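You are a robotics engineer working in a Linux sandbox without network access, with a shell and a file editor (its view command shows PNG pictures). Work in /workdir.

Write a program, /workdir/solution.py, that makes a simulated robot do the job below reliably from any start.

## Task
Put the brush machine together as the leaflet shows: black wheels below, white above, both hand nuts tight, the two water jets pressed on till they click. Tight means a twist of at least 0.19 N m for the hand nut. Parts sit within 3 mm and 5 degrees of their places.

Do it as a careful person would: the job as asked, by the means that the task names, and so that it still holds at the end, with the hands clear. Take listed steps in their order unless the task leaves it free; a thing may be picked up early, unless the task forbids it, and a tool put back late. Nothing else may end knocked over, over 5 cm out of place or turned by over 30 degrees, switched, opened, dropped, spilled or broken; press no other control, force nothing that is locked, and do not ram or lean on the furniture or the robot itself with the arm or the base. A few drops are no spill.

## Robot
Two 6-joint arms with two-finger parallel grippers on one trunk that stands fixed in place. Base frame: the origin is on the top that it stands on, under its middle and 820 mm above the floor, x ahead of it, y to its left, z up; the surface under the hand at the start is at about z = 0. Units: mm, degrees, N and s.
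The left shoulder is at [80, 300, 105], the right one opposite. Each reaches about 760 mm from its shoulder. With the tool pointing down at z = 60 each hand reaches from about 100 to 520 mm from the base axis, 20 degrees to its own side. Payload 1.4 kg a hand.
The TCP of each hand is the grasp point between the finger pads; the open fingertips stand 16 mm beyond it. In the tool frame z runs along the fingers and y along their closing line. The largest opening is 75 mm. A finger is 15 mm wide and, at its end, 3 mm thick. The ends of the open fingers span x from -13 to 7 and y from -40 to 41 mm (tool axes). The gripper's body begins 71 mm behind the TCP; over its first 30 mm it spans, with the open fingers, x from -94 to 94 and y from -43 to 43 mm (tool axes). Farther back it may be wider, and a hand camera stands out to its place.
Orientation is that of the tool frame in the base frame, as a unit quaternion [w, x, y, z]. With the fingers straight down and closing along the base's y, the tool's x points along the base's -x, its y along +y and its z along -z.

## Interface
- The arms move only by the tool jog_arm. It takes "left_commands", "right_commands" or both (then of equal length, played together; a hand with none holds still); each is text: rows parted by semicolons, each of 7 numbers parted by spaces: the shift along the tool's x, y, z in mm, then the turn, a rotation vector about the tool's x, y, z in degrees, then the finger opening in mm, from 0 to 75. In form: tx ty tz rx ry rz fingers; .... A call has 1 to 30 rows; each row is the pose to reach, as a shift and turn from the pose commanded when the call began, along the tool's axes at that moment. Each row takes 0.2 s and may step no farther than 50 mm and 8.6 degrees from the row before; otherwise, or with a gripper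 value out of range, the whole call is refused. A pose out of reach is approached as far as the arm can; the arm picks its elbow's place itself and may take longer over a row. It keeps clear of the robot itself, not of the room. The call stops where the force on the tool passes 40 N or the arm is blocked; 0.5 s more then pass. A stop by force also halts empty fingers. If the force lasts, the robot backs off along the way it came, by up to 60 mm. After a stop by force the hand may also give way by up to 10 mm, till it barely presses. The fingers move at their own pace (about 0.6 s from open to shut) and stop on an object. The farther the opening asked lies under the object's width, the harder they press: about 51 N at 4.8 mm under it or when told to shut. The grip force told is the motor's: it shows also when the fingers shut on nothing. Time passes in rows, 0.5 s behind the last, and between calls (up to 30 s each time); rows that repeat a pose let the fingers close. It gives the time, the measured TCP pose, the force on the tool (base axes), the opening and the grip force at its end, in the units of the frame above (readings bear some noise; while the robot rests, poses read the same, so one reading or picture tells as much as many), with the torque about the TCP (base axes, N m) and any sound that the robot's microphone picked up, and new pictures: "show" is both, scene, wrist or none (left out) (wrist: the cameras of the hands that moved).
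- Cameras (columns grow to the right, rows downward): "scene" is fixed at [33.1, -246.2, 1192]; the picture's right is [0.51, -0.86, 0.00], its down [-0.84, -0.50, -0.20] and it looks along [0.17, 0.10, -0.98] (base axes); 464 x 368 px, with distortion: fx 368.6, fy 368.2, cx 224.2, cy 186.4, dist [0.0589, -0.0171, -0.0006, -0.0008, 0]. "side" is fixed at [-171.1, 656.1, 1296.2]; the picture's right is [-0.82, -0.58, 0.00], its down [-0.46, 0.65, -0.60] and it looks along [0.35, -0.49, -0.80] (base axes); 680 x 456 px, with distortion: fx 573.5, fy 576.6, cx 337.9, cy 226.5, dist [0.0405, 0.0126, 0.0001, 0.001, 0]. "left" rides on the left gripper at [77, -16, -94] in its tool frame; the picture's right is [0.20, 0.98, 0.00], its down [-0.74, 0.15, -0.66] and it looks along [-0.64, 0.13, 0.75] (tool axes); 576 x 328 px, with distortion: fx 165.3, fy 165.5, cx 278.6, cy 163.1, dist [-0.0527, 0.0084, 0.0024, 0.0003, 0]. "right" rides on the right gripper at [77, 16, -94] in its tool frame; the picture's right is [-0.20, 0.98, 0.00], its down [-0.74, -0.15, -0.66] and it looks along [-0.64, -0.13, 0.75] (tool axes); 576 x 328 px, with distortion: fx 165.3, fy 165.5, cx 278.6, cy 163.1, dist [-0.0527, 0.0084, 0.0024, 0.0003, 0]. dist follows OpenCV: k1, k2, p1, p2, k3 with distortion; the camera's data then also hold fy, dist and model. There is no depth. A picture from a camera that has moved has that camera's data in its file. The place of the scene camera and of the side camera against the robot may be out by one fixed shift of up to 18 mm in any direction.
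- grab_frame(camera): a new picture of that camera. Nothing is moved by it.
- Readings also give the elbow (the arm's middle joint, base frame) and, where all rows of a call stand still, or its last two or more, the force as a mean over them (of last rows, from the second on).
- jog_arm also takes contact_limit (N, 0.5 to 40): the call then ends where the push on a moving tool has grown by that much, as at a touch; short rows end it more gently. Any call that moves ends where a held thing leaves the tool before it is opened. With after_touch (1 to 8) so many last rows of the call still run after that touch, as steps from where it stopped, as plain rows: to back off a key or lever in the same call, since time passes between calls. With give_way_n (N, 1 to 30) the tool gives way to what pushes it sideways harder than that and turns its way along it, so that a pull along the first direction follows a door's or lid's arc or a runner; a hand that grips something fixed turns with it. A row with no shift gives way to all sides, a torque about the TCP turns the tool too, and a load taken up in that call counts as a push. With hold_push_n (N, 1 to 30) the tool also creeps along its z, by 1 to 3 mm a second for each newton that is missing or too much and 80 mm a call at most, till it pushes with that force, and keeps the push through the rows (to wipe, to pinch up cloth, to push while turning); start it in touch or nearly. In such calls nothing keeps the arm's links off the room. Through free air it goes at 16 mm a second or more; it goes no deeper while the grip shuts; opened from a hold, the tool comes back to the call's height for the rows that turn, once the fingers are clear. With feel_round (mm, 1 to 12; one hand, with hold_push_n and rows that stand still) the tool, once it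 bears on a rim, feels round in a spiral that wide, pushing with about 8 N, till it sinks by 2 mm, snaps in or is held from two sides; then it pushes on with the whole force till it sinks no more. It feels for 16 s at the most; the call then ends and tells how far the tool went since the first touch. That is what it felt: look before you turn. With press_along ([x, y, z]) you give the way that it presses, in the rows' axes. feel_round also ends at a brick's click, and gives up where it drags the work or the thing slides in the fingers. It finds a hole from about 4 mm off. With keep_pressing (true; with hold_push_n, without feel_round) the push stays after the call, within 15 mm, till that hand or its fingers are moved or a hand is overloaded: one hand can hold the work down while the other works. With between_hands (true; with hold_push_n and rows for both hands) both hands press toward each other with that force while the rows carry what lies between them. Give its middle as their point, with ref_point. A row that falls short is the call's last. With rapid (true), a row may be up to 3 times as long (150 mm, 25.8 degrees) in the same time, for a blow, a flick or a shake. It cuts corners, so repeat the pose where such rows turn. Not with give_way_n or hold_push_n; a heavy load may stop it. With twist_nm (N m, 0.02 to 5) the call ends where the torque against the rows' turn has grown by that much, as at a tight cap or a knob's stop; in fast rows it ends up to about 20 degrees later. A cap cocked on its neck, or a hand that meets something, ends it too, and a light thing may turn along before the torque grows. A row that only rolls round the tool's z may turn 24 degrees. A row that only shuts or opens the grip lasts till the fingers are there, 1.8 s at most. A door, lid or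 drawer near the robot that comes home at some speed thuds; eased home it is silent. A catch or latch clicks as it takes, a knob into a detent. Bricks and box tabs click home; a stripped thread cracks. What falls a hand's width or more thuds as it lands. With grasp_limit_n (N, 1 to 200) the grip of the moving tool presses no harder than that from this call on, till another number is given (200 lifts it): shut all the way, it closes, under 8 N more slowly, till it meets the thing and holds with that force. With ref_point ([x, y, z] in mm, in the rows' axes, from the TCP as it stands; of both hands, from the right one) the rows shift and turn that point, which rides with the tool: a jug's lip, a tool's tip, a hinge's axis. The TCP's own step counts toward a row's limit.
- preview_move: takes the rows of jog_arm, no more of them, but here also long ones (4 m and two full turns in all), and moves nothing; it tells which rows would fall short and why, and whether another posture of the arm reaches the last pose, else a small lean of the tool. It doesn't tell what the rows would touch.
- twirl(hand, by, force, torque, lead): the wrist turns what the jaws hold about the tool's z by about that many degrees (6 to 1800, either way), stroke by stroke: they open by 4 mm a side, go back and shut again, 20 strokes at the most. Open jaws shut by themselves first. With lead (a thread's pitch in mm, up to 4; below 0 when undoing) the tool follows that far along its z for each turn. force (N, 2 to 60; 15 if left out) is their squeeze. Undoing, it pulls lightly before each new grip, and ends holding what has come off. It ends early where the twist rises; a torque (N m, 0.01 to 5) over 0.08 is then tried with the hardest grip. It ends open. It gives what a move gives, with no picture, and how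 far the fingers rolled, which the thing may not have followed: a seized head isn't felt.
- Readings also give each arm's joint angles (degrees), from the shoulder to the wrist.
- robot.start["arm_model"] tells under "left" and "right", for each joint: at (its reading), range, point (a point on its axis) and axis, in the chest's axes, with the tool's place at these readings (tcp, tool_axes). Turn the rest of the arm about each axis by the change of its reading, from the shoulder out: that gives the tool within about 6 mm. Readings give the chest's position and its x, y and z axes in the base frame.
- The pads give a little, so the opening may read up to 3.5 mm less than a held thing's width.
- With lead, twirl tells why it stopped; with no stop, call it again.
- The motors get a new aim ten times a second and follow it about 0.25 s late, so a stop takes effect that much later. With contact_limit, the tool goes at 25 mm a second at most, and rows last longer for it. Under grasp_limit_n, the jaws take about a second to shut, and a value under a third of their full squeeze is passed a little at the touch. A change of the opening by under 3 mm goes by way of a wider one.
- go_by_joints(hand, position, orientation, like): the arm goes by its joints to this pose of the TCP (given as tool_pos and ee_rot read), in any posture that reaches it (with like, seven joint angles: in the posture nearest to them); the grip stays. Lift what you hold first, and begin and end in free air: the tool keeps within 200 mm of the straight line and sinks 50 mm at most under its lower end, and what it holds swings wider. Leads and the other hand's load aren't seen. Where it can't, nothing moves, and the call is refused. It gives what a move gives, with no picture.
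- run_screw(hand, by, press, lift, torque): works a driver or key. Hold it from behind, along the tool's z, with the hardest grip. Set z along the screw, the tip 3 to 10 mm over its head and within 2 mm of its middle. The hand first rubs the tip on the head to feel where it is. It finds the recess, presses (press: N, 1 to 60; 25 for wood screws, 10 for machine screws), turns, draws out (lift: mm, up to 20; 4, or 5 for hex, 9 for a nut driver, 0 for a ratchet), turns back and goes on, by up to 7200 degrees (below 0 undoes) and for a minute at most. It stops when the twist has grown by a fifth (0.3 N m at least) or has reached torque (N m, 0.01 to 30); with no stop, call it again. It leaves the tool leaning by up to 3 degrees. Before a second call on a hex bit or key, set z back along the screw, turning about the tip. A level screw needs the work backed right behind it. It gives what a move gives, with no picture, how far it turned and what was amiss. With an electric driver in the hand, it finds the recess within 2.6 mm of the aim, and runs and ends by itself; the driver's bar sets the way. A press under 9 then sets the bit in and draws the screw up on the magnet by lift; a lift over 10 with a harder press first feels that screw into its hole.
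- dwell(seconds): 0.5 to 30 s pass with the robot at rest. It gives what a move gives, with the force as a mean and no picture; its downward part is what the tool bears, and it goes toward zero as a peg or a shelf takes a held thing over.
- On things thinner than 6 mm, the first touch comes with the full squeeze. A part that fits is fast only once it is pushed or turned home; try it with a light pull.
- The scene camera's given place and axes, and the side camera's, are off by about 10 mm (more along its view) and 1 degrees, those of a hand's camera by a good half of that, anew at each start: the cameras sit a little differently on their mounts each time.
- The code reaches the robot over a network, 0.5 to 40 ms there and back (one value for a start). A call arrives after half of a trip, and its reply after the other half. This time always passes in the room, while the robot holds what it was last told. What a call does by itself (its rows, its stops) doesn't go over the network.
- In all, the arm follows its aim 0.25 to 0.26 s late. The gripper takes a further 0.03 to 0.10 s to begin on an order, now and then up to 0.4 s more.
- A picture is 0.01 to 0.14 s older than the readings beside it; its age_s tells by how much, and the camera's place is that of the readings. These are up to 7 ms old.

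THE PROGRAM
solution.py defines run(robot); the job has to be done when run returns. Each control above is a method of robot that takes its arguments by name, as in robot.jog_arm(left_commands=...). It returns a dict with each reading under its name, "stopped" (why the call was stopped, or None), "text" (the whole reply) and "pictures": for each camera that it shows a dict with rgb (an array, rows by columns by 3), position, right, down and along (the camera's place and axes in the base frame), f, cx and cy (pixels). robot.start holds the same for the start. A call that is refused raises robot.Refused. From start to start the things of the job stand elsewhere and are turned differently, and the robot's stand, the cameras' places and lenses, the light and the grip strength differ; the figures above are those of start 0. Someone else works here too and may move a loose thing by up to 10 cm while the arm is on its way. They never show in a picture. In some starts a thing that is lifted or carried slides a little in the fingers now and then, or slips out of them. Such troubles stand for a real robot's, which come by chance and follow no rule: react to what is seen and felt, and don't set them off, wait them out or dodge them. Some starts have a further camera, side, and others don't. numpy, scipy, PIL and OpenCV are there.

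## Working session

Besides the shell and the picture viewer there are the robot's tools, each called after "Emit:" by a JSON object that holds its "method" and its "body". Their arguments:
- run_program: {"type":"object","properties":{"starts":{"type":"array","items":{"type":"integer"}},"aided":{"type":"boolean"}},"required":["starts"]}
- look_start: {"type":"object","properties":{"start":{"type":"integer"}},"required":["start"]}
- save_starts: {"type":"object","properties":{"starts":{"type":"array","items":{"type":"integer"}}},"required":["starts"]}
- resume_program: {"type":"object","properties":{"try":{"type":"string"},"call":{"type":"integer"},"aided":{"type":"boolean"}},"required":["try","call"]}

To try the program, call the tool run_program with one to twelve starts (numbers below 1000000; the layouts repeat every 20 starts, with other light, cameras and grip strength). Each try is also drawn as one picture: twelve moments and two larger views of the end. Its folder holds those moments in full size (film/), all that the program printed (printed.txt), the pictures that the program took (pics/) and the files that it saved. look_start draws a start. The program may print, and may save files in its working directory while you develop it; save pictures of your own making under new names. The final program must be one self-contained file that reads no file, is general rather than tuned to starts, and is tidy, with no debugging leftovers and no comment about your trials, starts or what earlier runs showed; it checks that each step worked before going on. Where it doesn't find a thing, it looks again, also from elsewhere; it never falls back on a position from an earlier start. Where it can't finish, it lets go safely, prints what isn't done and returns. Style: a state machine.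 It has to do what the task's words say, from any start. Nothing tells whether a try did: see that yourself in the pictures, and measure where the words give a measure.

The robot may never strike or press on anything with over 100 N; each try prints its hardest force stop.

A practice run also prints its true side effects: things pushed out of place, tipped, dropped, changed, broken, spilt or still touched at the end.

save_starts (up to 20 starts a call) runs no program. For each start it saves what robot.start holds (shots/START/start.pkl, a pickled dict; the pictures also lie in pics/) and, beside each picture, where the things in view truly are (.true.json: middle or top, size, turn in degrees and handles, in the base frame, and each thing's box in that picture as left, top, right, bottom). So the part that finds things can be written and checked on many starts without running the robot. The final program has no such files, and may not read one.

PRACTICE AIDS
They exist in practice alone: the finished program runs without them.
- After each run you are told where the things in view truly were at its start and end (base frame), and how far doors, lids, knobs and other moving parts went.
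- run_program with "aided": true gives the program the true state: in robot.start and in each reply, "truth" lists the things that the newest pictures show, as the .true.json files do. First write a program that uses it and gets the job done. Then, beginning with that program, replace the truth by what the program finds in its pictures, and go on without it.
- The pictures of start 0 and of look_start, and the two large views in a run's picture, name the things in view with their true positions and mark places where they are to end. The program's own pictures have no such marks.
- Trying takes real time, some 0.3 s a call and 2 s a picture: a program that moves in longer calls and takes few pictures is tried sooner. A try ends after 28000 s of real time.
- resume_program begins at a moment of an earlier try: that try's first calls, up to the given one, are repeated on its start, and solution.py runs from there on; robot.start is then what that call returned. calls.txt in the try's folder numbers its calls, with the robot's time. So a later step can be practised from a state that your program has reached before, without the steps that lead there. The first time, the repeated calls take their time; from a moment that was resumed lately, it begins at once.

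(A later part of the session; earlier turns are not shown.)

Emit:
{"method": "run_program", "body": {"starts": [6,16,11,12,13,15,17,18,19,103,108,110], "aided": false}}

```text
start 6: the simulator could not run this start; take another

start 16: the simulator could not run this start; take another

start 11: the program ran to its end; ended at 1852 s after 880 calls; force stops 1, the hardest at 40 N; side effects: none; picture: runs/013_start11/film.png
truly, at the start (base frame, mm): brush machine base middle [354.0, -166.0, 113.0], turned -90.0 degrees; splash pan middle [470.0, 325.0, 21.0], turned -90.0 degrees; sole brush middle [424.0, -361.0, 30.0], turned -90.0 degrees; splash guard middle [519.0, -466.0, 70.0], turned -90.0 degrees; black brush wheel middle [356.0, 390.0, 29.0], turned -90.0 degrees; spacer ring middle [272.0, 390.0, 19.0], turned -90.0 degrees; white brush wheel middle [429.0, -449.0, 29.0], turned -90.0 degrees; clamp disc middle [331.0, -376.0, 17.0], turned -90.0 degrees; black brush wheel middle [357.0, 270.0, 29.0], turned -90.0 degrees; spacer ring middle [273.0, 320.0, 19.0], turned -90.0 degrees; white brush wheel middle [429.0, -554.0, 29.0], turned -90.0 degrees; clamp disc middle [331.0, -456.0, 17.0], turned -90.0 degrees; hand nut middle [267.0, -476.0, 23.0], turned -90.0 degrees; water jet middle [273.0, 255.0, 27.0], turned -90.0 degrees; hand nut middle [267.0, -556.0, 23.0], turned -90.0 degrees; water jet middle [273.0, 200.0, 27.0], turned -90.0 degrees
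truly, at the end (base frame, mm): brush machine base middle [354.0, -167.0, 113.0], turned -90.0 degrees; splash pan middle [353.0, -168.0, 91.0], turned 90.0 degrees; sole brush middle [354.0, -168.0, 103.0], turned -90.0 degrees; splash guard middle [519.0, -467.0, 70.0], turned -90.0 degrees; black brush wheel middle [354.0, -92.0, 119.0], turned -166.0 degrees; spacer ring middle [354.0, -92.0, 143.0], turned 141.0 degrees; white brush wheel middle [354.0, -242.0, 167.0], turned -51.0 degrees; clamp disc middle [354.0, -242.0, 188.0], turned -80.0 degrees; black brush wheel middle [354.0, -242.0, 119.0], turned -151.0 degrees; spacer ring middle [354.0, -242.0, 143.0], turned -172.0 degrees; white brush wheel middle [354.0, -92.0, 167.0], turned -22.0 degrees; clamp disc middle [354.0, -92.0, 188.0], turned -40.0 degrees; hand nut middle [354.0, -242.0, 205.0], turned -15.0 degrees; water jet middle [278.0, -199.0, 105.0], turned 170.0 degrees; hand nut middle [354.0, -92.0, 205.0], turned 5.0 degrees; water jet middle [278.0, -135.0, 105.0], turned -112.0 degrees
The water jet has clicked on.
lower: the water jet has missed its guide
The water jet has clicked on.
The hand nut is tight: the wrist reads 1.14 N m.
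The hand nut is tight: the wrist reads 1.24 N m.
choose: the splash guard cannot be taken from where it seems to be
search: the left arm was stopped: stopped in row 10 (left hand): the force on the tool passed its limit at 40 N (the readings are from after the stop); the commanded pose is now the measured one
choose: the splash guard cannot be taken from where it seems to be
choose: the splash guard cannot be taken from where it seems to be
choose: the splash guard cannot be taken from where it seems to be
choose: the splash guard cannot be taken from where it seems to be
choose: the splash guard cannot be taken from where it seems to be
choose: the splash guard cannot be taken from where it seems to be
choose: the splash guard cannot be taken from where it seems to be
Not done: splash guard

start 12: the program ran to its end; ended at 1803 s after 819 calls; force stops 0; side effects: none; picture: runs/013_start12/film.png
truly, at the start (base frame, mm): brush machine base middle [354.0, -166.0, 113.0], turned -90.0 degrees; splash pan middle [442.0, 332.0, 21.0], turned -90.0 degrees; sole brush middle [424.0, -361.0, 30.0], turned -90.0 degrees; splash guard middle [519.0, -466.0, 70.0], turned -90.0 degrees; black brush wheel middle [330.0, 397.0, 29.0], turned -90.0 degrees; spacer ring middle [246.0, 398.0, 19.0], turned -90.0 degrees; white brush wheel middle [429.0, -449.0, 29.0], turned -90.0 degrees; clamp disc middle [331.0, -376.0, 17.0], turned -90.0 degrees; black brush wheel middle [329.0, 277.0, 29.0], turned -90.0 degrees; spacer ring middle [245.0, 328.0, 19.0], turned -90.0 degrees; white brush wheel middle [429.0, -554.0, 29.0], turned -90.0 degrees; clamp disc middle [331.0, -456.0, 17.0], turned -90.0 degrees; hand nut middle [267.0, -476.0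, 23.0], turned -90.0 degrees; water jet middle [245.0, 263.0, 27.0], turned -90.0 degrees; hand nut middle [267.0, -556.0, 23.0], turned -90.0 degrees; water jet middle [245.0, 208.0, 27.0], turned -90.0 degrees
truly, at the end (base frame, mm): brush machine base middle [354.0, -166.0, 113.0], turned -90.0 degrees; splash pan middle [355.0, -166.0, 91.0], turned 90.0 degrees; sole brush middle [355.0, -166.0, 103.0], turned -90.0 degrees; splash guard middle [428.0, -166.0, 140.0], turned 90.0 degrees; black brush wheel middle [355.0, -92.0, 119.0], turned 168.0 degrees; spacer ring middle [354.0, -91.0, 143.0], turned 129.0 degrees; white brush wheel middle [355.0, -241.0, 167.0], turned -57.0 degrees; clamp disc middle [354.0, -242.0, 188.0], turned -81.0 degrees; black brush wheel middle [355.0, -241.0, 119.0], turned 173.0 degrees; spacer ring middle [355.0, -241.0, 143.0], turned 98.0 degrees; white brush wheel middle [355.0, -91.0, 167.0], turned -23.0 degrees; clamp disc middle [354.0, -92.0, 188.0], turned -38.0 degrees; hand nut middle [354.0, -241.0, 205.0], turned -10.0 degrees; water jet middle [278.0, -198.0, 105.0], turned 158.0 degrees; hand nut middle [354.0, -91.0, 205.0], turned 15.0 degrees; water jet middle [278.0, -134.0, 105.0], turned -130.0 degrees
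The water jet has clicked on.
The water jet has clicked on.
The hand nut is tight: the wrist reads 0.98 N m.
The hand nut is tight: the wrist reads 0.64 N m.
The brush machine is together.

start 13: the program ran to its end; ended at 412 s after 208 calls; force stops 0; side effects: none; picture: runs/013_start13/film.png
truly, at the start (base frame, mm): brush machine base middle [354.0, -166.0, 113.0], turned -90.0 degrees; splash pan middle [428.0, 326.0, 21.0], turned -93.0 degrees; sole brush middle [424.0, -361.0, 30.0], turned -90.0 degrees; splash guard middle [519.0, -466.0, 70.0], turned -90.0 degrees; black brush wheel middle [319.0, 396.0, 29.0], turned -93.0 degrees; spacer ring middle [235.0, 401.0, 19.0], turned -93.0 degrees; white brush wheel middle [429.0, -449.0, 29.0], turned -90.0 degrees; clamp disc middle [331.0, -376.0, 17.0], turned -90.0 degrees; black brush wheel middle [313.0, 277.0, 29.0], turned -93.0 degrees; spacer ring middle [231.0, 331.0, 19.0], turned -93.0 degrees; white brush wheel middle [429.0, -554.0, 29.0], turned -90.0 degrees; clamp disc middle [331.0, -456.0, 17.0], turned -90.0 degrees; hand nut middle [267.0, -476.0, 23.0], turned -90.0 degrees; water jet middle [228.0, 266.0, 27.0], turned -93.0 degrees; hand nut middle [267.0, -556.0, 23.0], turned -90.0 degrees; water jet middle [225.0, 211.0, 27.0], turned -93.0 degrees
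truly, at the end (base frame, mm): brush machine base middle [354.0, -167.0, 113.0], turned -90.0 degrees; splash pan middle [355.0, -167.0, 91.0], turned 90.0 degrees; sole brush middle [446.0, -340.0, 30.0], turned -91.0 degrees; splash guard middle [522.0, -467.0, 70.0], turned -90.0 degrees; black brush wheel middle [319.0, 396.0, 29.0], turned -93.0 degrees; spacer ring middle [235.0, 401.0, 19.0], turned -93.0 degrees; white brush wheel middle [429.0, -450.0, 29.0], turned -90.0 degrees; clamp disc middle [331.0, -377.0, 17.0], turned -90.0 degrees; black brush wheel middle [313.0, 277.0, 29.0], turned -93.0 degrees; spacer ring middle [231.0, 331.0, 19.0], turned -93.0 degrees; white brush wheel middle [429.0, -555.0, 29.0], turned -90.0 degrees; clamp disc middle [331.0, -457.0, 17.0], turned -90.0 degrees; hand nut middle [267.0, -477.0, 23.0], turned -90.0 degrees; water jet middle [228.0, 266.0, 27.0], turned -93.0 degrees; hand nut middle [267.0, -557.0, 23.0], turned -90.0 degrees; water jet middle [225.0, 211.0, 27.0], turned -93.0 degrees
pick: the sole brush is not where it was
pick: the fingers do not get down to the sole brush
pick: the fingers do not get down to the sole brush
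pick: the fingers do not get down to the sole brush
pick: the fingers do not get down to the sole brush
pick: the fingers do not get down to the sole brush
pick: the fingers do not get down to the sole brush
pick: the fingers do not get down to the sole brush
pick: the fingers do not get down to the sole brush
Not done: sole brush, water jet, water jet, black wheel, black wheel, spacer ring, spacer ring, white wheel, white wheel, clamp disc, clamp disc, hand nut, hand nut, splash guard

start 15: the program ran to its end; ended at 1780 s after 858 calls; force stops 1, the hardest at 40 N; side effects: none; picture: runs/013_start15/film.png
truly, at the start (base frame, mm): brush machine base middle [354.0, -166.0, 113.0], turned -90.0 degrees; splash pan middle [456.0, 330.0, 21.0], turned -92.0 degrees; sole brush middle [424.0, -361.0, 30.0], turned -90.0 degrees; splash guard middle [519.0, -466.0, 70.0], turned -90.0 degrees; black brush wheel middle [346.0, 399.0, 29.0], turned -92.0 degrees; spacer ring middle [262.0, 402.0, 19.0], turned -92.0 degrees; white brush wheel middle [429.0, -449.0, 29.0], turned -90.0 degrees; clamp disc middle [331.0, -376.0, 17.0], turned -90.0 degrees; black brush wheel middle [341.0, 279.0, 29.0], turned -92.0 degrees; spacer ring middle [259.0, 332.0, 19.0], turned -92.0 degrees; white brush wheel middle [429.0, -554.0, 29.0], turned -90.0 degrees; clamp disc middle [331.0, -456.0, 17.0], turned -90.0 degrees; hand nut middle [267.0, -476.0, 23.0], turned -90.0 degrees; water jet middle [257.0, 267.0, 27.0], turned -92.0 degrees; hand nut middle [267.0, -556.0, 23.0], turned -90.0 degrees; water jet middle [254.0, 212.0, 27.0], turned -92.0 degrees
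truly, at the end (base frame, mm): brush machine base middle [354.0, -166.0, 113.0], turned -90.0 degrees; splash pan middle [355.0, -166.0, 91.0], turned 90.0 degrees; sole brush middle [355.0, -166.0, 103.0], turned -90.0 degrees; splash guard middle [519.0, -466.0, 70.0], turned -90.0 degrees; black brush wheel middle [354.0, -92.0, 119.0], turned -171.0 degrees; spacer ring middle [354.0, -92.0, 143.0], turned -116.0 degrees; white brush wheel middle [354.0, -92.0, 167.0], turned -40.0 degrees; clamp disc middle [354.0, -241.0, 188.0], turned -80.0 degrees; black brush wheel middle [354.0, -241.0, 119.0], turned 174.0 degrees; spacer ring middle [354.0, -241.0, 143.0], turned -173.0 degrees; white brush wheel middle [354.0, -242.0, 167.0], turned -52.0 degrees; clamp disc middle [354.0, -91.0, 188.0], turned -39.0 degrees; hand nut middle [354.0, -241.0, 205.0], turned -19.0 degrees; water jet middle [278.0, -198.0, 105.0], turned 157.0 degrees; hand nut middle [354.0, -91.0, 205.0], turned -1.0 degrees; water jet middle [278.0, -134.0, 105.0], turned -133.0 degrees
The water jet has clicked on.
The water jet has clicked on.
The hand nut is tight: the wrist reads 0.86 N m.
The hand nut is tight: the wrist reads 0.63 N m.
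choose: the splash guard cannot be taken from where it seems to be
search: the left arm was stopped: stopped in row 10 (left hand): the force on the tool passed its limit at 40 N (the readings are from after the stop); the commanded pose is now the measured one
choose: the splash guard cannot be taken from where it seems to be
choose: the splash guard cannot be taken from where it seems to be
choose: the splash guard cannot be taken from where it seems to be
choose: the splash guard cannot be taken from where it seems to be
choose: the splash guard cannot be taken from where it seems to be
choose: the splash guard cannot be taken from where it seems to be
choose: the splash guard cannot be taken from where it seems to be
Not done: splash guard

start 17: the program ran to its end; ended at 1826 s after 831 calls; force stops 0; side effects: none; picture: runs/013_start17/film.png
truly, at the start (base frame, mm): brush machine base middle [354.0, -166.0, 113.0], turned -90.0 degrees; splash pan middle [459.0, 319.0, 21.0], turned -90.0 degrees; sole brush middle [424.0, -361.0, 30.0], turned -90.0 degrees; splash guard middle [519.0, -466.0, 70.0], turned -90.0 degrees; black brush wheel middle [346.0, 385.0, 29.0], turned -90.0 degrees; spacer ring middle [262.0, 385.0, 19.0], turned -90.0 degrees; white brush wheel middle [429.0, -449.0, 29.0], turned -90.0 degrees; clamp disc middle [331.0, -376.0, 17.0], turned -90.0 degrees; black brush wheel middle [345.0, 265.0, 29.0], turned -90.0 degrees; spacer ring middle [262.0, 315.0, 19.0], turned -90.0 degrees; white brush wheel middle [429.0, -554.0, 29.0], turned -90.0 degrees; clamp disc middle [331.0, -456.0, 17.0], turned -90.0 degrees; hand nut middle [267.0, -476.0, 23.0], turned -90.0 degrees; water jet middle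 [261.0, 250.0, 27.0], turned -90.0 degrees; hand nut middle [267.0, -556.0, 23.0], turned -90.0 degrees; water jet middle [261.0, 195.0, 27.0], turned -90.0 degrees
truly, at the end (base frame, mm): brush machine base middle [354.0, -166.0, 113.0], turned -90.0 degrees; splash pan middle [353.0, -167.0, 91.0], turned 90.0 degrees; sole brush middle [354.0, -167.0, 103.0], turned -90.0 degrees; splash guard middle [428.0, -165.0, 140.0], turned 90.0 degrees; black brush wheel middle [354.0, -92.0, 119.0], turned -166.0 degrees; spacer ring middle [354.0, -92.0, 143.0], turned -112.0 degrees; white brush wheel middle [355.0, -241.0, 167.0], turned -51.0 degrees; clamp disc middle [355.0, -241.0, 188.0], turned -80.0 degrees; black brush wheel middle [355.0, -241.0, 119.0], turned 160.0 degrees; spacer ring middle [353.0, -241.0, 143.0], turned 121.0 degrees; white brush wheel middle [355.0, -91.0, 167.0], turned -25.0 degrees; clamp disc middle [355.0, -91.0, 188.0], turned -39.0 degrees; hand nut middle [354.0, -241.0, 205.0], turned -15.0 degrees; water jet middle [278.0, -198.0, 105.0], turned -142.0 degrees; hand nut middle [354.0, -91.0, 205.0], turned 9.0 degrees; water jet middle [278.0, -134.0, 105.0], turned -130.0 degrees
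The water jet has clicked on.
pick: the water jet is not where it was
The water jet has clicked on.
The hand nut is tight: the wrist reads 1.09 N m.
The hand nut is tight: the wrist reads 0.77 N m.
The brush machine is together.

start 18: the program ran to its end; ended at 1868 s after 868 calls; force stops 0; side effects: none; picture: runs/013_start18/film.png
truly, at the start (base frame, mm): brush machine base middle [354.0, -168.0, 113.0], turned -91.0 degrees; splash pan middle [456.0, 333.0, 21.0], turned -94.0 degrees; sole brush middle [424.0, -362.0, 30.0], turned -90.0 degrees; splash guard middle [519.0, -467.0, 70.0], turned -90.0 degrees; black brush wheel middle [348.0, 405.0, 29.0], turned -94.0 degrees; spacer ring middle [264.0, 410.0, 19.0], turned -94.0 degrees; white brush wheel middle [429.0, -450.0, 29.0], turned -90.0 degrees; clamp disc middle [331.0, -377.0, 17.0], turned -90.0 degrees; black brush wheel middle [340.0, 285.0, 29.0], turned -94.0 degrees; spacer ring middle [259.0, 340.0, 19.0], turned -94.0 degrees; white brush wheel middle [429.0, -555.0, 29.0], turned -90.0 degrees; clamp disc middle [331.0, -457.0, 17.0], turned -90.0 degrees; hand nut middle [267.0, -477.0, 23.0], turned -90.0 degrees; water jet middle [255.0, 275.0, 27.0], turned -94.0 degrees; hand nut middle [267.0, -557.0, 23.0], turned -90.0 degrees; water jet middle [252.0, 220.0, 27.0], turned -94.0 degrees
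truly, at the end (base frame, mm): brush machine base middle [354.0, -168.0, 113.0], turned -91.0 degrees; splash pan middle [355.0, -169.0, 91.0], turned 89.0 degrees; sole brush middle [356.0, -169.0, 103.0], turned -91.0 degrees; splash guard middle [428.0, -168.0, 140.0], turned 89.0 degrees; black brush wheel middle [356.0, -94.0, 119.0], turned -145.0 degrees; spacer ring middle [356.0, -93.0, 143.0], turned -116.0 degrees; white brush wheel middle [354.0, -243.0, 167.0], turned -52.0 degrees; clamp disc middle [354.0, -243.0, 188.0], turned -81.0 degrees; black brush wheel middle [354.0, -243.0, 119.0], turned 155.0 degrees; spacer ring middle [354.0, -243.0, 143.0], turned 168.0 degrees; white brush wheel middle [356.0, -93.0, 167.0], turned -22.0 degrees; clamp disc middle [356.0, -93.0, 188.0], turned -40.0 degrees; hand nut middle [353.0, -243.0, 205.0], turned -20.0 degrees; water jet middle [278.0, -199.0, 105.0], turned 155.0 degrees; hand nut middle [355.0, -93.0, 205.0], turned 10.0 degrees; water jet middle [279.0, -135.0, 105.0], turned -134.0 degrees
The water jet has clicked on.
The water jet has clicked on.
pick: the spacer ring is not where it was
The hand nut is tight: the wrist reads 0.82 N m.
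The hand nut is tight: the wrist reads 1.30 N m.
The brush machine is together.

start 19: the program ran to its end; ended at 1890 s after 856 calls; force stops 0; side effects: none; picture: runs/013_start19/film.png
truly, at the start (base frame, mm): brush machine base middle [354.0, -166.0, 113.0], turned -90.0 degrees; splash pan middle [464.0, 340.0, 21.0], turned -86.0 degrees; sole brush middle [424.0, -361.0, 30.0], turned -90.0 degrees; splash guard middle [519.0, -466.0, 70.0], turned -90.0 degrees; black brush wheel middle [347.0, 397.0, 29.0], turned -86.0 degrees; spacer ring middle [263.0, 391.0, 19.0], turned -86.0 degrees; white brush wheel middle [429.0, -449.0, 29.0], turned -90.0 degrees; clamp disc middle [331.0, -376.0, 17.0], turned -90.0 degrees; black brush wheel middle [355.0, 277.0, 29.0], turned -86.0 degrees; spacer ring middle [267.0, 322.0, 19.0], turned -86.0 degrees; white brush wheel middle [429.0, -554.0, 29.0], turned -90.0 degrees; clamp disc middle [331.0, -456.0, 17.0], turned -90.0 degrees; hand nut middle [267.0, -476.0, 23.0], turned -90.0 degrees; water jet middle [272.0, 257.0, 27.0], turned -86.0 degrees; hand nut middle [267.0, -556.0, 23.0], turned -90.0 degrees; water jet middle [275.0, 202.0, 27.0], turned -86.0 degrees
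truly, at the end (base frame, mm): brush machine base middle [354.0, -166.0, 113.0], turned -90.0 degrees; splash pan middle [353.0, -167.0, 91.0], turned 90.0 degrees; sole brush middle [354.0, -167.0, 103.0], turned -90.0 degrees; splash guard middle [429.0, -165.0, 140.0], turned 90.0 degrees; black brush wheel middle [355.0, -92.0, 119.0], turned -158.0 degrees; spacer ring middle [355.0, -91.0, 143.0], turned -107.0 degrees; white brush wheel middle [355.0, -91.0, 167.0], turned -40.0 degrees; clamp disc middle [355.0, -241.0, 188.0], turned -81.0 degrees; black brush wheel middle [355.0, -241.0, 119.0], turned 168.0 degrees; spacer ring middle [354.0, -241.0, 143.0], turned 125.0 degrees; white brush wheel middle [355.0, -241.0, 167.0], turned -57.0 degrees; clamp disc middle [355.0, -91.0, 188.0], turned -40.0 degrees; hand nut middle [354.0, -241.0, 205.0], turned -14.0 degrees; water jet middle [278.0, -198.0, 105.0], turned -96.0 degrees; hand nut middle [354.0, -91.0, 205.0], turned 9.0 degrees; water jet middle [278.0, -134.0, 105.0], turned -108.0 degrees
The water jet has clicked on.
The water jet has clicked on.
pick: the right arm was stopped: stopped in row 6 (right hand): the held thing left the tool; the commanded pose is now the measured one
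The hand nut is tight: the wrist reads 0.97 N m.
The hand nut is tight: the wrist reads 0.69 N m.
The brush machine is together.

start 103: the program ran to its end; ended at 1881 s after 902 calls; force stops 0; side effects: none; picture: runs/013_start103/film.png
truly, at the start (base frame, mm): brush machine base middle [354.0, -166.0, 113.0], turned -90.0 degrees; splash pan middle [430.0, 329.0, 21.0], turned -86.0 degrees; sole brush middle [424.0, -361.0, 30.0], turned -90.0 degrees; splash guard middle [519.0, -466.0, 70.0], turned -90.0 degrees; black brush wheel middle [313.0, 386.0, 29.0], turned -86.0 degrees; spacer ring middle [229.0, 380.0, 19.0], turned -86.0 degrees; white brush wheel middle [429.0, -449.0, 29.0], turned -90.0 degrees; clamp disc middle [331.0, -376.0, 17.0], turned -90.0 degrees; black brush wheel middle [321.0, 266.0, 29.0], turned -86.0 degrees; spacer ring middle [234.0, 310.0, 19.0], turned -86.0 degrees; white brush wheel middle [429.0, -554.0, 29.0], turned -90.0 degrees; clamp disc middle [331.0, -456.0, 17.0], turned -90.0 degrees; hand nut middle [267.0, -476.0, 23.0], turned -90.0 degrees; water jet middle [238.0, 245.0, 27.0], turned -86.0 degrees; hand nut middle [267.0, -556.0, 23.0], turned -90.0 degrees; water jet middle [242.0, 191.0, 27.0], turned -86.0 degrees
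truly, at the end (base frame, mm): brush machine base middle [354.0, -166.0, 113.0], turned -90.0 degrees; splash pan middle [353.0, -167.0, 91.0], turned 90.0 degrees; sole brush middle [354.0, -168.0, 103.0], turned -90.0 degrees; splash guard middle [428.0, -165.0, 140.0], turned 90.0 degrees; black brush wheel middle [354.0, -242.0, 119.0], turned 152.0 degrees; spacer ring middle [354.0, -92.0, 143.0], turned 135.0 degrees; white brush wheel middle [354.0, -242.0, 167.0], turned -57.0 degrees; clamp disc middle [354.0, -241.0, 188.0], turned -80.0 degrees; black brush wheel middle [354.0, -92.0, 119.0], turned -97.0 degrees; spacer ring middle [354.0, -241.0, 143.0], turned -142.0 degrees; white brush wheel middle [355.0, -91.0, 167.0], turned -35.0 degrees; clamp disc middle [355.0, -91.0, 188.0], turned -39.0 degrees; hand nut middle [354.0, -241.0, 205.0], turned -20.0 degrees; water jet middle [278.0, -198.0, 105.0], turned -156.0 degrees; hand nut middle [354.0, -91.0, 205.0], turned 0.0 degrees; water jet middle [278.0, -134.0, 105.0], turned -126.0 degrees
The water jet has clicked on.
The water jet has clicked on.
The hand nut is tight: the wrist reads 1.03 N m.
The hand nut is tight: the wrist reads 1.05 N m.
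The brush machine is together.

start 108: the program ran to its end; ended at 1895 s after 896 calls; force stops 0; side effects: none; picture: runs/013_start108/film.png
truly, at the start (base frame, mm): brush machine base middle [354.0, -166.0, 113.0], turned -90.0 degrees; splash pan middle [480.0, 327.0, 21.0], turned -90.0 degrees; sole brush middle [424.0, -361.0, 30.0], turned -90.0 degrees; splash guard middle [519.0, -466.0, 70.0], turned -90.0 degrees; black brush wheel middle [368.0, 393.0, 29.0], turned -90.0 degrees; spacer ring middle [284.0, 393.0, 19.0], turned -90.0 degrees; white brush wheel middle [429.0, -449.0, 29.0], turned -90.0 degrees; clamp disc middle [331.0, -376.0, 17.0], turned -90.0 degrees; black brush wheel middle [367.0, 273.0, 29.0], turned -90.0 degrees; spacer ring middle [283.0, 323.0, 19.0], turned -90.0 degrees; white brush wheel middle [429.0, -554.0, 29.0], turned -90.0 degrees; clamp disc middle [331.0, -456.0, 17.0], turned -90.0 degrees; hand nut middle [267.0, -476.0, 23.0], turned -90.0 degrees; water jet middle [283.0, 258.0, 27.0], turned -90.0 degrees; hand nut middle [267.0, -556.0, 23.0], turned -90.0 degrees; water jet middle [283.0, 203.0, 27.0], turned -90.0 degrees
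truly, at the end (base frame, mm): brush machine base middle [354.0, -166.0, 113.0], turned -90.0 degrees; splash pan middle [354.0, -166.0, 91.0], turned 90.0 degrees; sole brush middle [354.0, -167.0, 103.0], turned -90.0 degrees; splash guard middle [428.0, -165.0, 140.0], turned 90.0 degrees; black brush wheel middle [354.0, -92.0, 119.0], turned -166.0 degrees; spacer ring middle [354.0, -91.0, 143.0], turned 142.0 degrees; white brush wheel middle [354.0, -241.0, 167.0], turned -53.0 degrees; clamp disc middle [354.0, -241.0, 188.0], turned -80.0 degrees; black brush wheel middle [354.0, -241.0, 119.0], turned -151.0 degrees; spacer ring middle [354.0, -241.0, 143.0], turned 179.0 degrees; white brush wheel middle [354.0, -91.0, 167.0], turned -21.0 degrees; clamp disc middle [354.0, -91.0, 188.0], turned -40.0 degrees; hand nut middle [354.0, -241.0, 205.0], turned -20.0 degrees; water jet middle [278.0, -198.0, 105.0], turned 170.0 degrees; hand nut middle [354.0, -91.0, 205.0], turned 4.0 degrees; water jet middle [278.0, -134.0, 105.0], turned -112.0 degrees
The water jet has clicked on.
pick: the water jet is not where it was
The water jet has clicked on.
The hand nut is tight: the wrist reads 0.69 N m.
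The hand nut is tight: the wrist reads 0.96 N m.
The brush machine is together.

start 110: the program ran to its end; ended at 1860 s after 871 calls; force stops 0; side effects: none; picture: runs/013_start110/film.png
truly, at the start (base frame, mm): brush machine base middle [354.0, -166.0, 113.0], turned -90.0 degrees; splash pan middle [473.0, 339.0, 21.0], turned -93.0 degrees; sole brush middle [424.0, -361.0, 30.0], turned -90.0 degrees; splash guard middle [519.0, -466.0, 70.0], turned -90.0 degrees; black brush wheel middle [364.0, 410.0, 29.0], turned -93.0 degrees; spacer ring middle [280.0, 415.0, 19.0], turned -93.0 degrees; white brush wheel middle [429.0, -449.0, 29.0], turned -90.0 degrees; clamp disc middle [331.0, -376.0, 17.0], turned -90.0 degrees; black brush wheel middle [357.0, 290.0, 29.0], turned -93.0 degrees; spacer ring middle [276.0, 345.0, 19.0], turned -93.0 degrees; white brush wheel middle [429.0, -554.0, 29.0], turned -90.0 degrees; clamp disc middle [331.0, -456.0, 17.0], turned -90.0 degrees; hand nut middle [267.0, -476.0, 23.0], turned -90.0 degrees; water jet middle [273.0, 280.0, 27.0], turned -93.0 degrees; hand nut middle [267.0, -556.0, 23.0], turned -90.0 degrees; water jet middle [270.0, 225.0, 27.0], turned -93.0 degrees
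truly, at the end (base frame, mm): brush machine base middle [354.0, -166.0, 113.0], turned -90.0 degrees; splash pan middle [355.0, -167.0, 91.0], turned 90.0 degrees; sole brush middle [356.0, -166.0, 103.0], turned -90.0 degrees; splash guard middle [428.0, -165.0, 140.0], turned 90.0 degrees; black brush wheel middle [355.0, -92.0, 119.0], turned -168.0 degrees; spacer ring middle [355.0, -92.0, 143.0], turned 137.0 degrees; white brush wheel middle [355.0, -92.0, 167.0], turned -40.0 degrees; clamp disc middle [354.0, -242.0, 188.0], turned -81.0 degrees; black brush wheel middle [355.0, -242.0, 119.0], turned 173.0 degrees; spacer ring middle [355.0, -241.0, 143.0], turned 174.0 degrees; white brush wheel middle [355.0, -242.0, 167.0], turned -51.0 degrees; clamp disc middle [355.0, -91.0, 188.0], turned -39.0 degrees; hand nut middle [354.0, -241.0, 205.0], turned -20.0 degrees; water jet middle [278.0, -198.0, 105.0], turned 157.0 degrees; hand nut middle [354.0, -91.0, 205.0], turned 5.0 degrees; water jet middle [278.0, -134.0, 105.0], turned -113.0 degrees
pick: the splash pan is not where it was
The water jet has clicked on.
The water jet has clicked on.
The hand nut is tight: the wrist reads 0.89 N m.
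The hand nut is tight: the wrist reads 0.88 N m.
The brush machine is together.
```

```bash
cd /workdir; md5sum solution.py; ls; ls runs | tail -20; wc -l src/*.py; cat runs/013_start11/printed.txt; cat runs/013_start15/printed.txt; cat runs/013_start13/printed.txt
```

```text
2ebe054f8f31b16f4d4ef64116575cee  solution.py
ae.py
armerr.py
armerr2.py
ba0.py
ba_dims.py
bin.py
body.py
body2.py
build.sh
calls.py
colours.py
d1.py
dev.py
devlayer.py
dim1.py
dim2.py
dim3.py
dump_looks.py
e5.py
e6.py
e7.py
e8.py
ed.py
exp1.py
exp2.py
exp3.py
exp4.py
fake.py
fit_fingers.py
fr1.py
fr2.py
fr3.py
fr4.py
fr5.py
fr6.py
full.py
g1.py
g2.py
g3.py
g4.py
g5.py
held1.py
held2.py
held3.py
held_data.py
held_lib.py
init_cams.py
jets.py
jp.py
jr.py
kin.py
mc.py
models.py
moves.py
mt.py
off.py
offl.py
old
pd.py
pics
reach.py
reach2.py
replay.py
rt.py
runs
sc.py
shots
show_cams.py
sl2.py
slides.py
snap.py
solution.py
sr.py
src
start0
stiff.py
sup.py
sup2.py
t.sh
t1.py
t_vis.py
tmp
tools.py
tr.sh
tw.py
012_start63
012_start64
012_start65
012_start68
012_start69
012_start70
012_start74
012_start81
012_start82
012_start94
013_start103
013_start108
013_start11
013_start110
013_start12
013_start13
013_start15
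013_start17
013_start18
013_start19
  123 src/a_head.py
  344 src/b_vision.py
  148 src/c_shapes.py
   86 src/d_belief.py
  290 src/e_arm.py
  302 src/f_world.py
  141 src/g_plan.py
  259 src/h_hand.py
  309 src/i_job.py
 2002 total
The water jet has clicked on.
lower: the water jet has missed its guide
The water jet has clicked on.
The hand nut is tight: the wrist reads 1.14 N m.
The hand nut is tight: the wrist reads 1.24 N m.
choose: the splash guard cannot be taken from where it seems to be
search: the left arm was stopped: stopped in row 10 (left hand): the force on the tool passed its limit at 40 N (the readings are from after the stop); the commanded pose is now the measured one
choose: the splash guard cannot be taken from where it seems to be
choose: the splash guard cannot be taken from where it seems to be
choose: the splash guard cannot be taken from where it seems to be
choose: the splash guard cannot be taken from where it seems to be
choose: the splash guard cannot be taken from where it seems to be
choose: the splash guard cannot be taken from where it seems to be
choose: the splash guard cannot be taken from where it seems to be
Not done: splash guard
The water jet has clicked on.
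The water jet has clicked on.
The hand nut is tight: the wrist reads 0.86 N m.
The hand nut is tight: the wrist reads 0.63 N m.
choose: the splash guard cannot be taken from where it seems to be
search: the left arm was stopped: stopped in row 10 (left hand): the force on the tool passed its limit at 40 N (the readings are from after the stop); the commanded pose is now the measured one
choose: the splash guard cannot be taken from where it seems to be
choose: the splash guard cannot be taken from where it seems to be
choose: the splash guard cannot be taken from where it seems to be
choose: the splash guard cannot be taken from where it seems to be
choose: the splash guard cannot be taken from where it seems to be
choose: the splash guard cannot be taken from where it seems to be
choose: the splash guard cannot be taken from where it seems to be
Not done: splash guard
pick: the sole brush is not where it was
pick: the fingers do not get down to the sole brush
pick: the fingers do not get down to the sole brush
pick: the fingers do not get down to the sole brush
pick: the fingers do not get down to the sole brush
pick: the fingers do not get down to the sole brush
pick: the fingers do not get down to the sole brush
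pick: the fingers do not get down to the sole brush
pick: the fingers do not get down to the sole brush
Not done: sole brush, water jet, water jet, black wheel, black wheel, spacer ring, spacer ring, white wheel, white wheel, clamp disc, clamp disc, hand nut, hand nut, splash guard
```

```bash
cd /workdir; cat src/g_plan.py
```

```text
# ---------------------------------------------------------------------------
# The leaflet, and the choice of arm and grasp for each of its steps
# ---------------------------------------------------------------------------

# A step: the part's seat on the machine and, counted up from there, the height at which the part
# meets what guides it and the height down to which it goes without force.
Step = namedtuple("Step", "kind seat mouth end")
Plan = namedtuple("Plan", "part arm grasp direct")
RELAY_COST = 25
STOPOVERS = [(x, 222) for x in (-130, -90, -50, 10, 70)]     # in the machine's axes


def leaflet():
    steps = [Step(PAN, (0, 0, 0), SHAFT_TOP, 0), Step(SOLE, (0, 0, PAN_FLOOR), FENCE_TOP - PAN_FLOOR, 1.5)]
    steps += [Step(JET, (NIPPLE_X, side * NIPPLE_Y, NIPPLE_FOOT), NIPPLE_TOP - NIPPLE_FOOT, 4) for side in (1, -1)]
    level = COLLAR_TOP
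    for kind, height in ((BLACK_WHEEL, 34), (SPACER, 14), (WHITE_WHEEL, 34), (DISC, 9), (NUT, 22)):
        steps += [Step(kind, (0, side * SHAFT_Y, level), SHAFT_TOP - level, 10 * (kind is NUT)) for side in (1, -1)]
        level += height
    return steps + [Step(GUARD, (POST_X, 0, 0), POST_TOP, 0)]


def lifting(kind, height, share=1.0):
    """The step that lifts a part. The guard may also lean toward the robot as it rises, for the wrist to follow."""
    return np.array([0, 0, height, 0, -share * np.clip(5 + height / 7, 0, 13) * (kind is GUARD), 0])


def hover_height(kind):
    """How far over their grasp the fingertips clear the part."""
    return kind.height - kind.grip_level + 16


class Planner:
    def __init__(self, bench):
        self.bench = bench

    def best_of(self, arm, tools, bulk, lifts, ignored=()):
        """The cost and the best of the tool poses that is clear of things, and in reach after each of the lifts."""
        options = [(abs(wrap(heading(tool) - arm.bearing(tool[:3, 3]))) / 15, tool) for tool in tools]
        best = np.inf, None
        for cost, tool in sorted(options, key=lambda option: option[0]):
            if cost >= min(best[0], 8.5):
                break
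            postures = [arm.angles_for(nudged(tool, lift)) for lift in lifts]
            leeway = min(map(arm.chain.leeway, postures))
            if leeway > 2:
                room = self.bench.clearance(apply(tool, bulk), ignored)
                stretch = max(abs(angles[2] - 100) - 45 for angles in postures)
                cost += max(12 - room, 0) + 20 * max(2 - room, 0) + 0.5 * max(12 - leeway, 0) + 0.6 * max(stretch, 0)
                if room > -3 and cost < best[0]:
                    best = cost, tool
        return best

    def grasp_for(self, arm, part, pitch, along=0.0, placed=None):
        """The cost and the tool's pose in the part's axes of the best way to take it, where it is or at that pose."""
        kind, placed = part.kind, part.place() if placed is None else placed
        if kind is GUARD:
            grasps = [upright(yaw=yaw) @ leaning((-85, 0, kind.grip_level), 0, pitch) @ pose(-TOE) for yaw in (90, -90)]
        else:
            grasps = [upright(yaw=yaw) @ leaning((along - 3.5, 0, kind.grip_level), 0, pitch) @ pose(-HEEL)
                      for yaw in np.arange(0, 360, kind.symmetry or 15)]
        hand = self.bench.bulk(arm, kind.opening)
        bulk, lifts = hand[hand[:, 2] < -20] if part.parent else hand, [lifting(kind, height) for height in (0, 45)]
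        cost, tool = self.best_of(arm, [placed @ grasp for grasp in grasps], bulk, lifts, [part])
        return cost, None if tool is None else inverse(placed) @ tool

    def landing_for(self, arm, kind, grasp, placed, rise):
        """The cost and the part's pose of the best way to put it, so grasped, in this place."""
        tools = [placed @ upright(yaw=yaw) @ grasp for yaw in np.arange(0, 360, kind.symmetry or 10)]
        hand = self.bench.bulk(arm, kind.opening, laden=False)
        cost, tool = self.best_of(arm, tools, hand[hand[:, 2] < -20], [lifting(kind, height) for height in (0, rise)])
        return cost, None if tool is None else tool @ inverse(grasp)

    def seat_for(self, arm, step, grasp):
        return self.landing_for(arm, step.kind, grasp, self.bench.machine.place() @ pose(step.seat), step.mouth + 15)

    def stopover_for(self, arm, part, grasp):
        """The best free place on the bare table for the part, so grasped, to wait for the right arm; or None."""
        bench, kind = self.bench, part.kind
        best = np.inf, None
        for x, y in STOPOVERS:
            spot = upright((*apply(bench.machine.place(), (x, y, 0))[:2], TABLE), 90)
            if bench.clearance(apply(spot, kind.points), [part]) > 15:
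                cost, placed = self.landing_for(arm, kind, grasp, spot, 40)
                if cost < best[0]:
                    cost += 2 * self.grasp_for(bench.right, part, kind.pitches[0], placed=placed)[0]
                    cost += (30 - bench.clearance(apply(spot, 1.5 * kind.points), [part])) / 10
                    best = min(best, (cost, placed), key=lambda option: option[0])
        return best[1]

    def stroke_for(self, arm, step, grasp):
        """The first and the last yaw on the machine of the longest clockwise stroke with a nut so grasped."""
        bench, runs = self.bench, [[]]
        hand = bench.bulk(arm, NUT.width + 20, laden=False)
        for yaw in np.arange(130, -131, -5) - heading(grasp):
            tool = bench.machine.place() @ upright(step.seat, yaw) @ grasp
            if (min(arm.chain.leeway(arm.angles_for(shifted(tool, z=rise))) for rise in (0, step.end + 2)) > 3
                    and bench.clearance(apply(tool, hand[hand[:, 2] < -20])) > 6):
                runs[-1].append(yaw)
            else:
                runs.append([])
        run = max(runs, key=len)
        if len(run) < 16:
            raise Trouble("there is no room to turn the hand nut")
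        spare = max(len(run) - 25, 0) // 2
        return run[spare], run[-1 - spare]

    def direct_plans(self, step, parts):
        """Costs and plans in which one arm takes a part and mounts it."""
        left, right = self.bench.left, self.bench.right
        arms = [right] if step.kind in (NUT, GUARD) else [right, left]
        for part, arm, (rank, pitch) in itertools.product(parts, arms, enumerate(step.kind.pitches)):
            cost, grasp = self.grasp_for(arm, part, pitch)
            if grasp is not None:
                cost += rank + 5 * (arm is left) + (0 if part.parent else self.seat_for(arm, step, grasp)[0])
                yield cost, Plan(part, arm, grasp, True)

    def relay_plan(self, parts):
        """The cost and the best plan in which an arm takes a part, at any pitch, and stands it at a stopover."""
        options, alongs = [], (0, -16, 16) if parts[0].kind.symmetry == 180 else (0,)
        arms = self.bench.left, self.bench.right
        for part, arm, pitch, along in itertools.product(parts, arms, range(2, 47, 4), alongs):
            cost, grasp = self.grasp_for(arm, part, pitch, along)
            if grasp is not None and not part.parent:
                options.append((cost + abs(pitch - 15) / 6 + abs(along) / 4, Plan(part, arm, grasp, False)))
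        return next(((cost, plan) for cost, plan in sorted(options, key=lambda option: option[0])
                     if self.stopover_for(plan.arm, plan.part, plan.grasp) is not None), (np.inf, None))

    def plan(self, step, parts, relays):
        """Which part to take for the step, and how. A stopover is made less readily the more there have been."""
        cost, plan = min(self.direct_plans(step, parts), key=lambda option: option[0], default=(np.inf, None))
        extra = RELAY_COST * (1 + 2 * relays)
        if cost > extra and step.kind is not GUARD:
            relay_cost, relay = self.relay_plan(parts)
            if relay_cost + extra < cost:
                return relay
        if cost == np.inf:
            raise Lost(parts[0], "cannot be taken from where it seems to be")
        return plan
```

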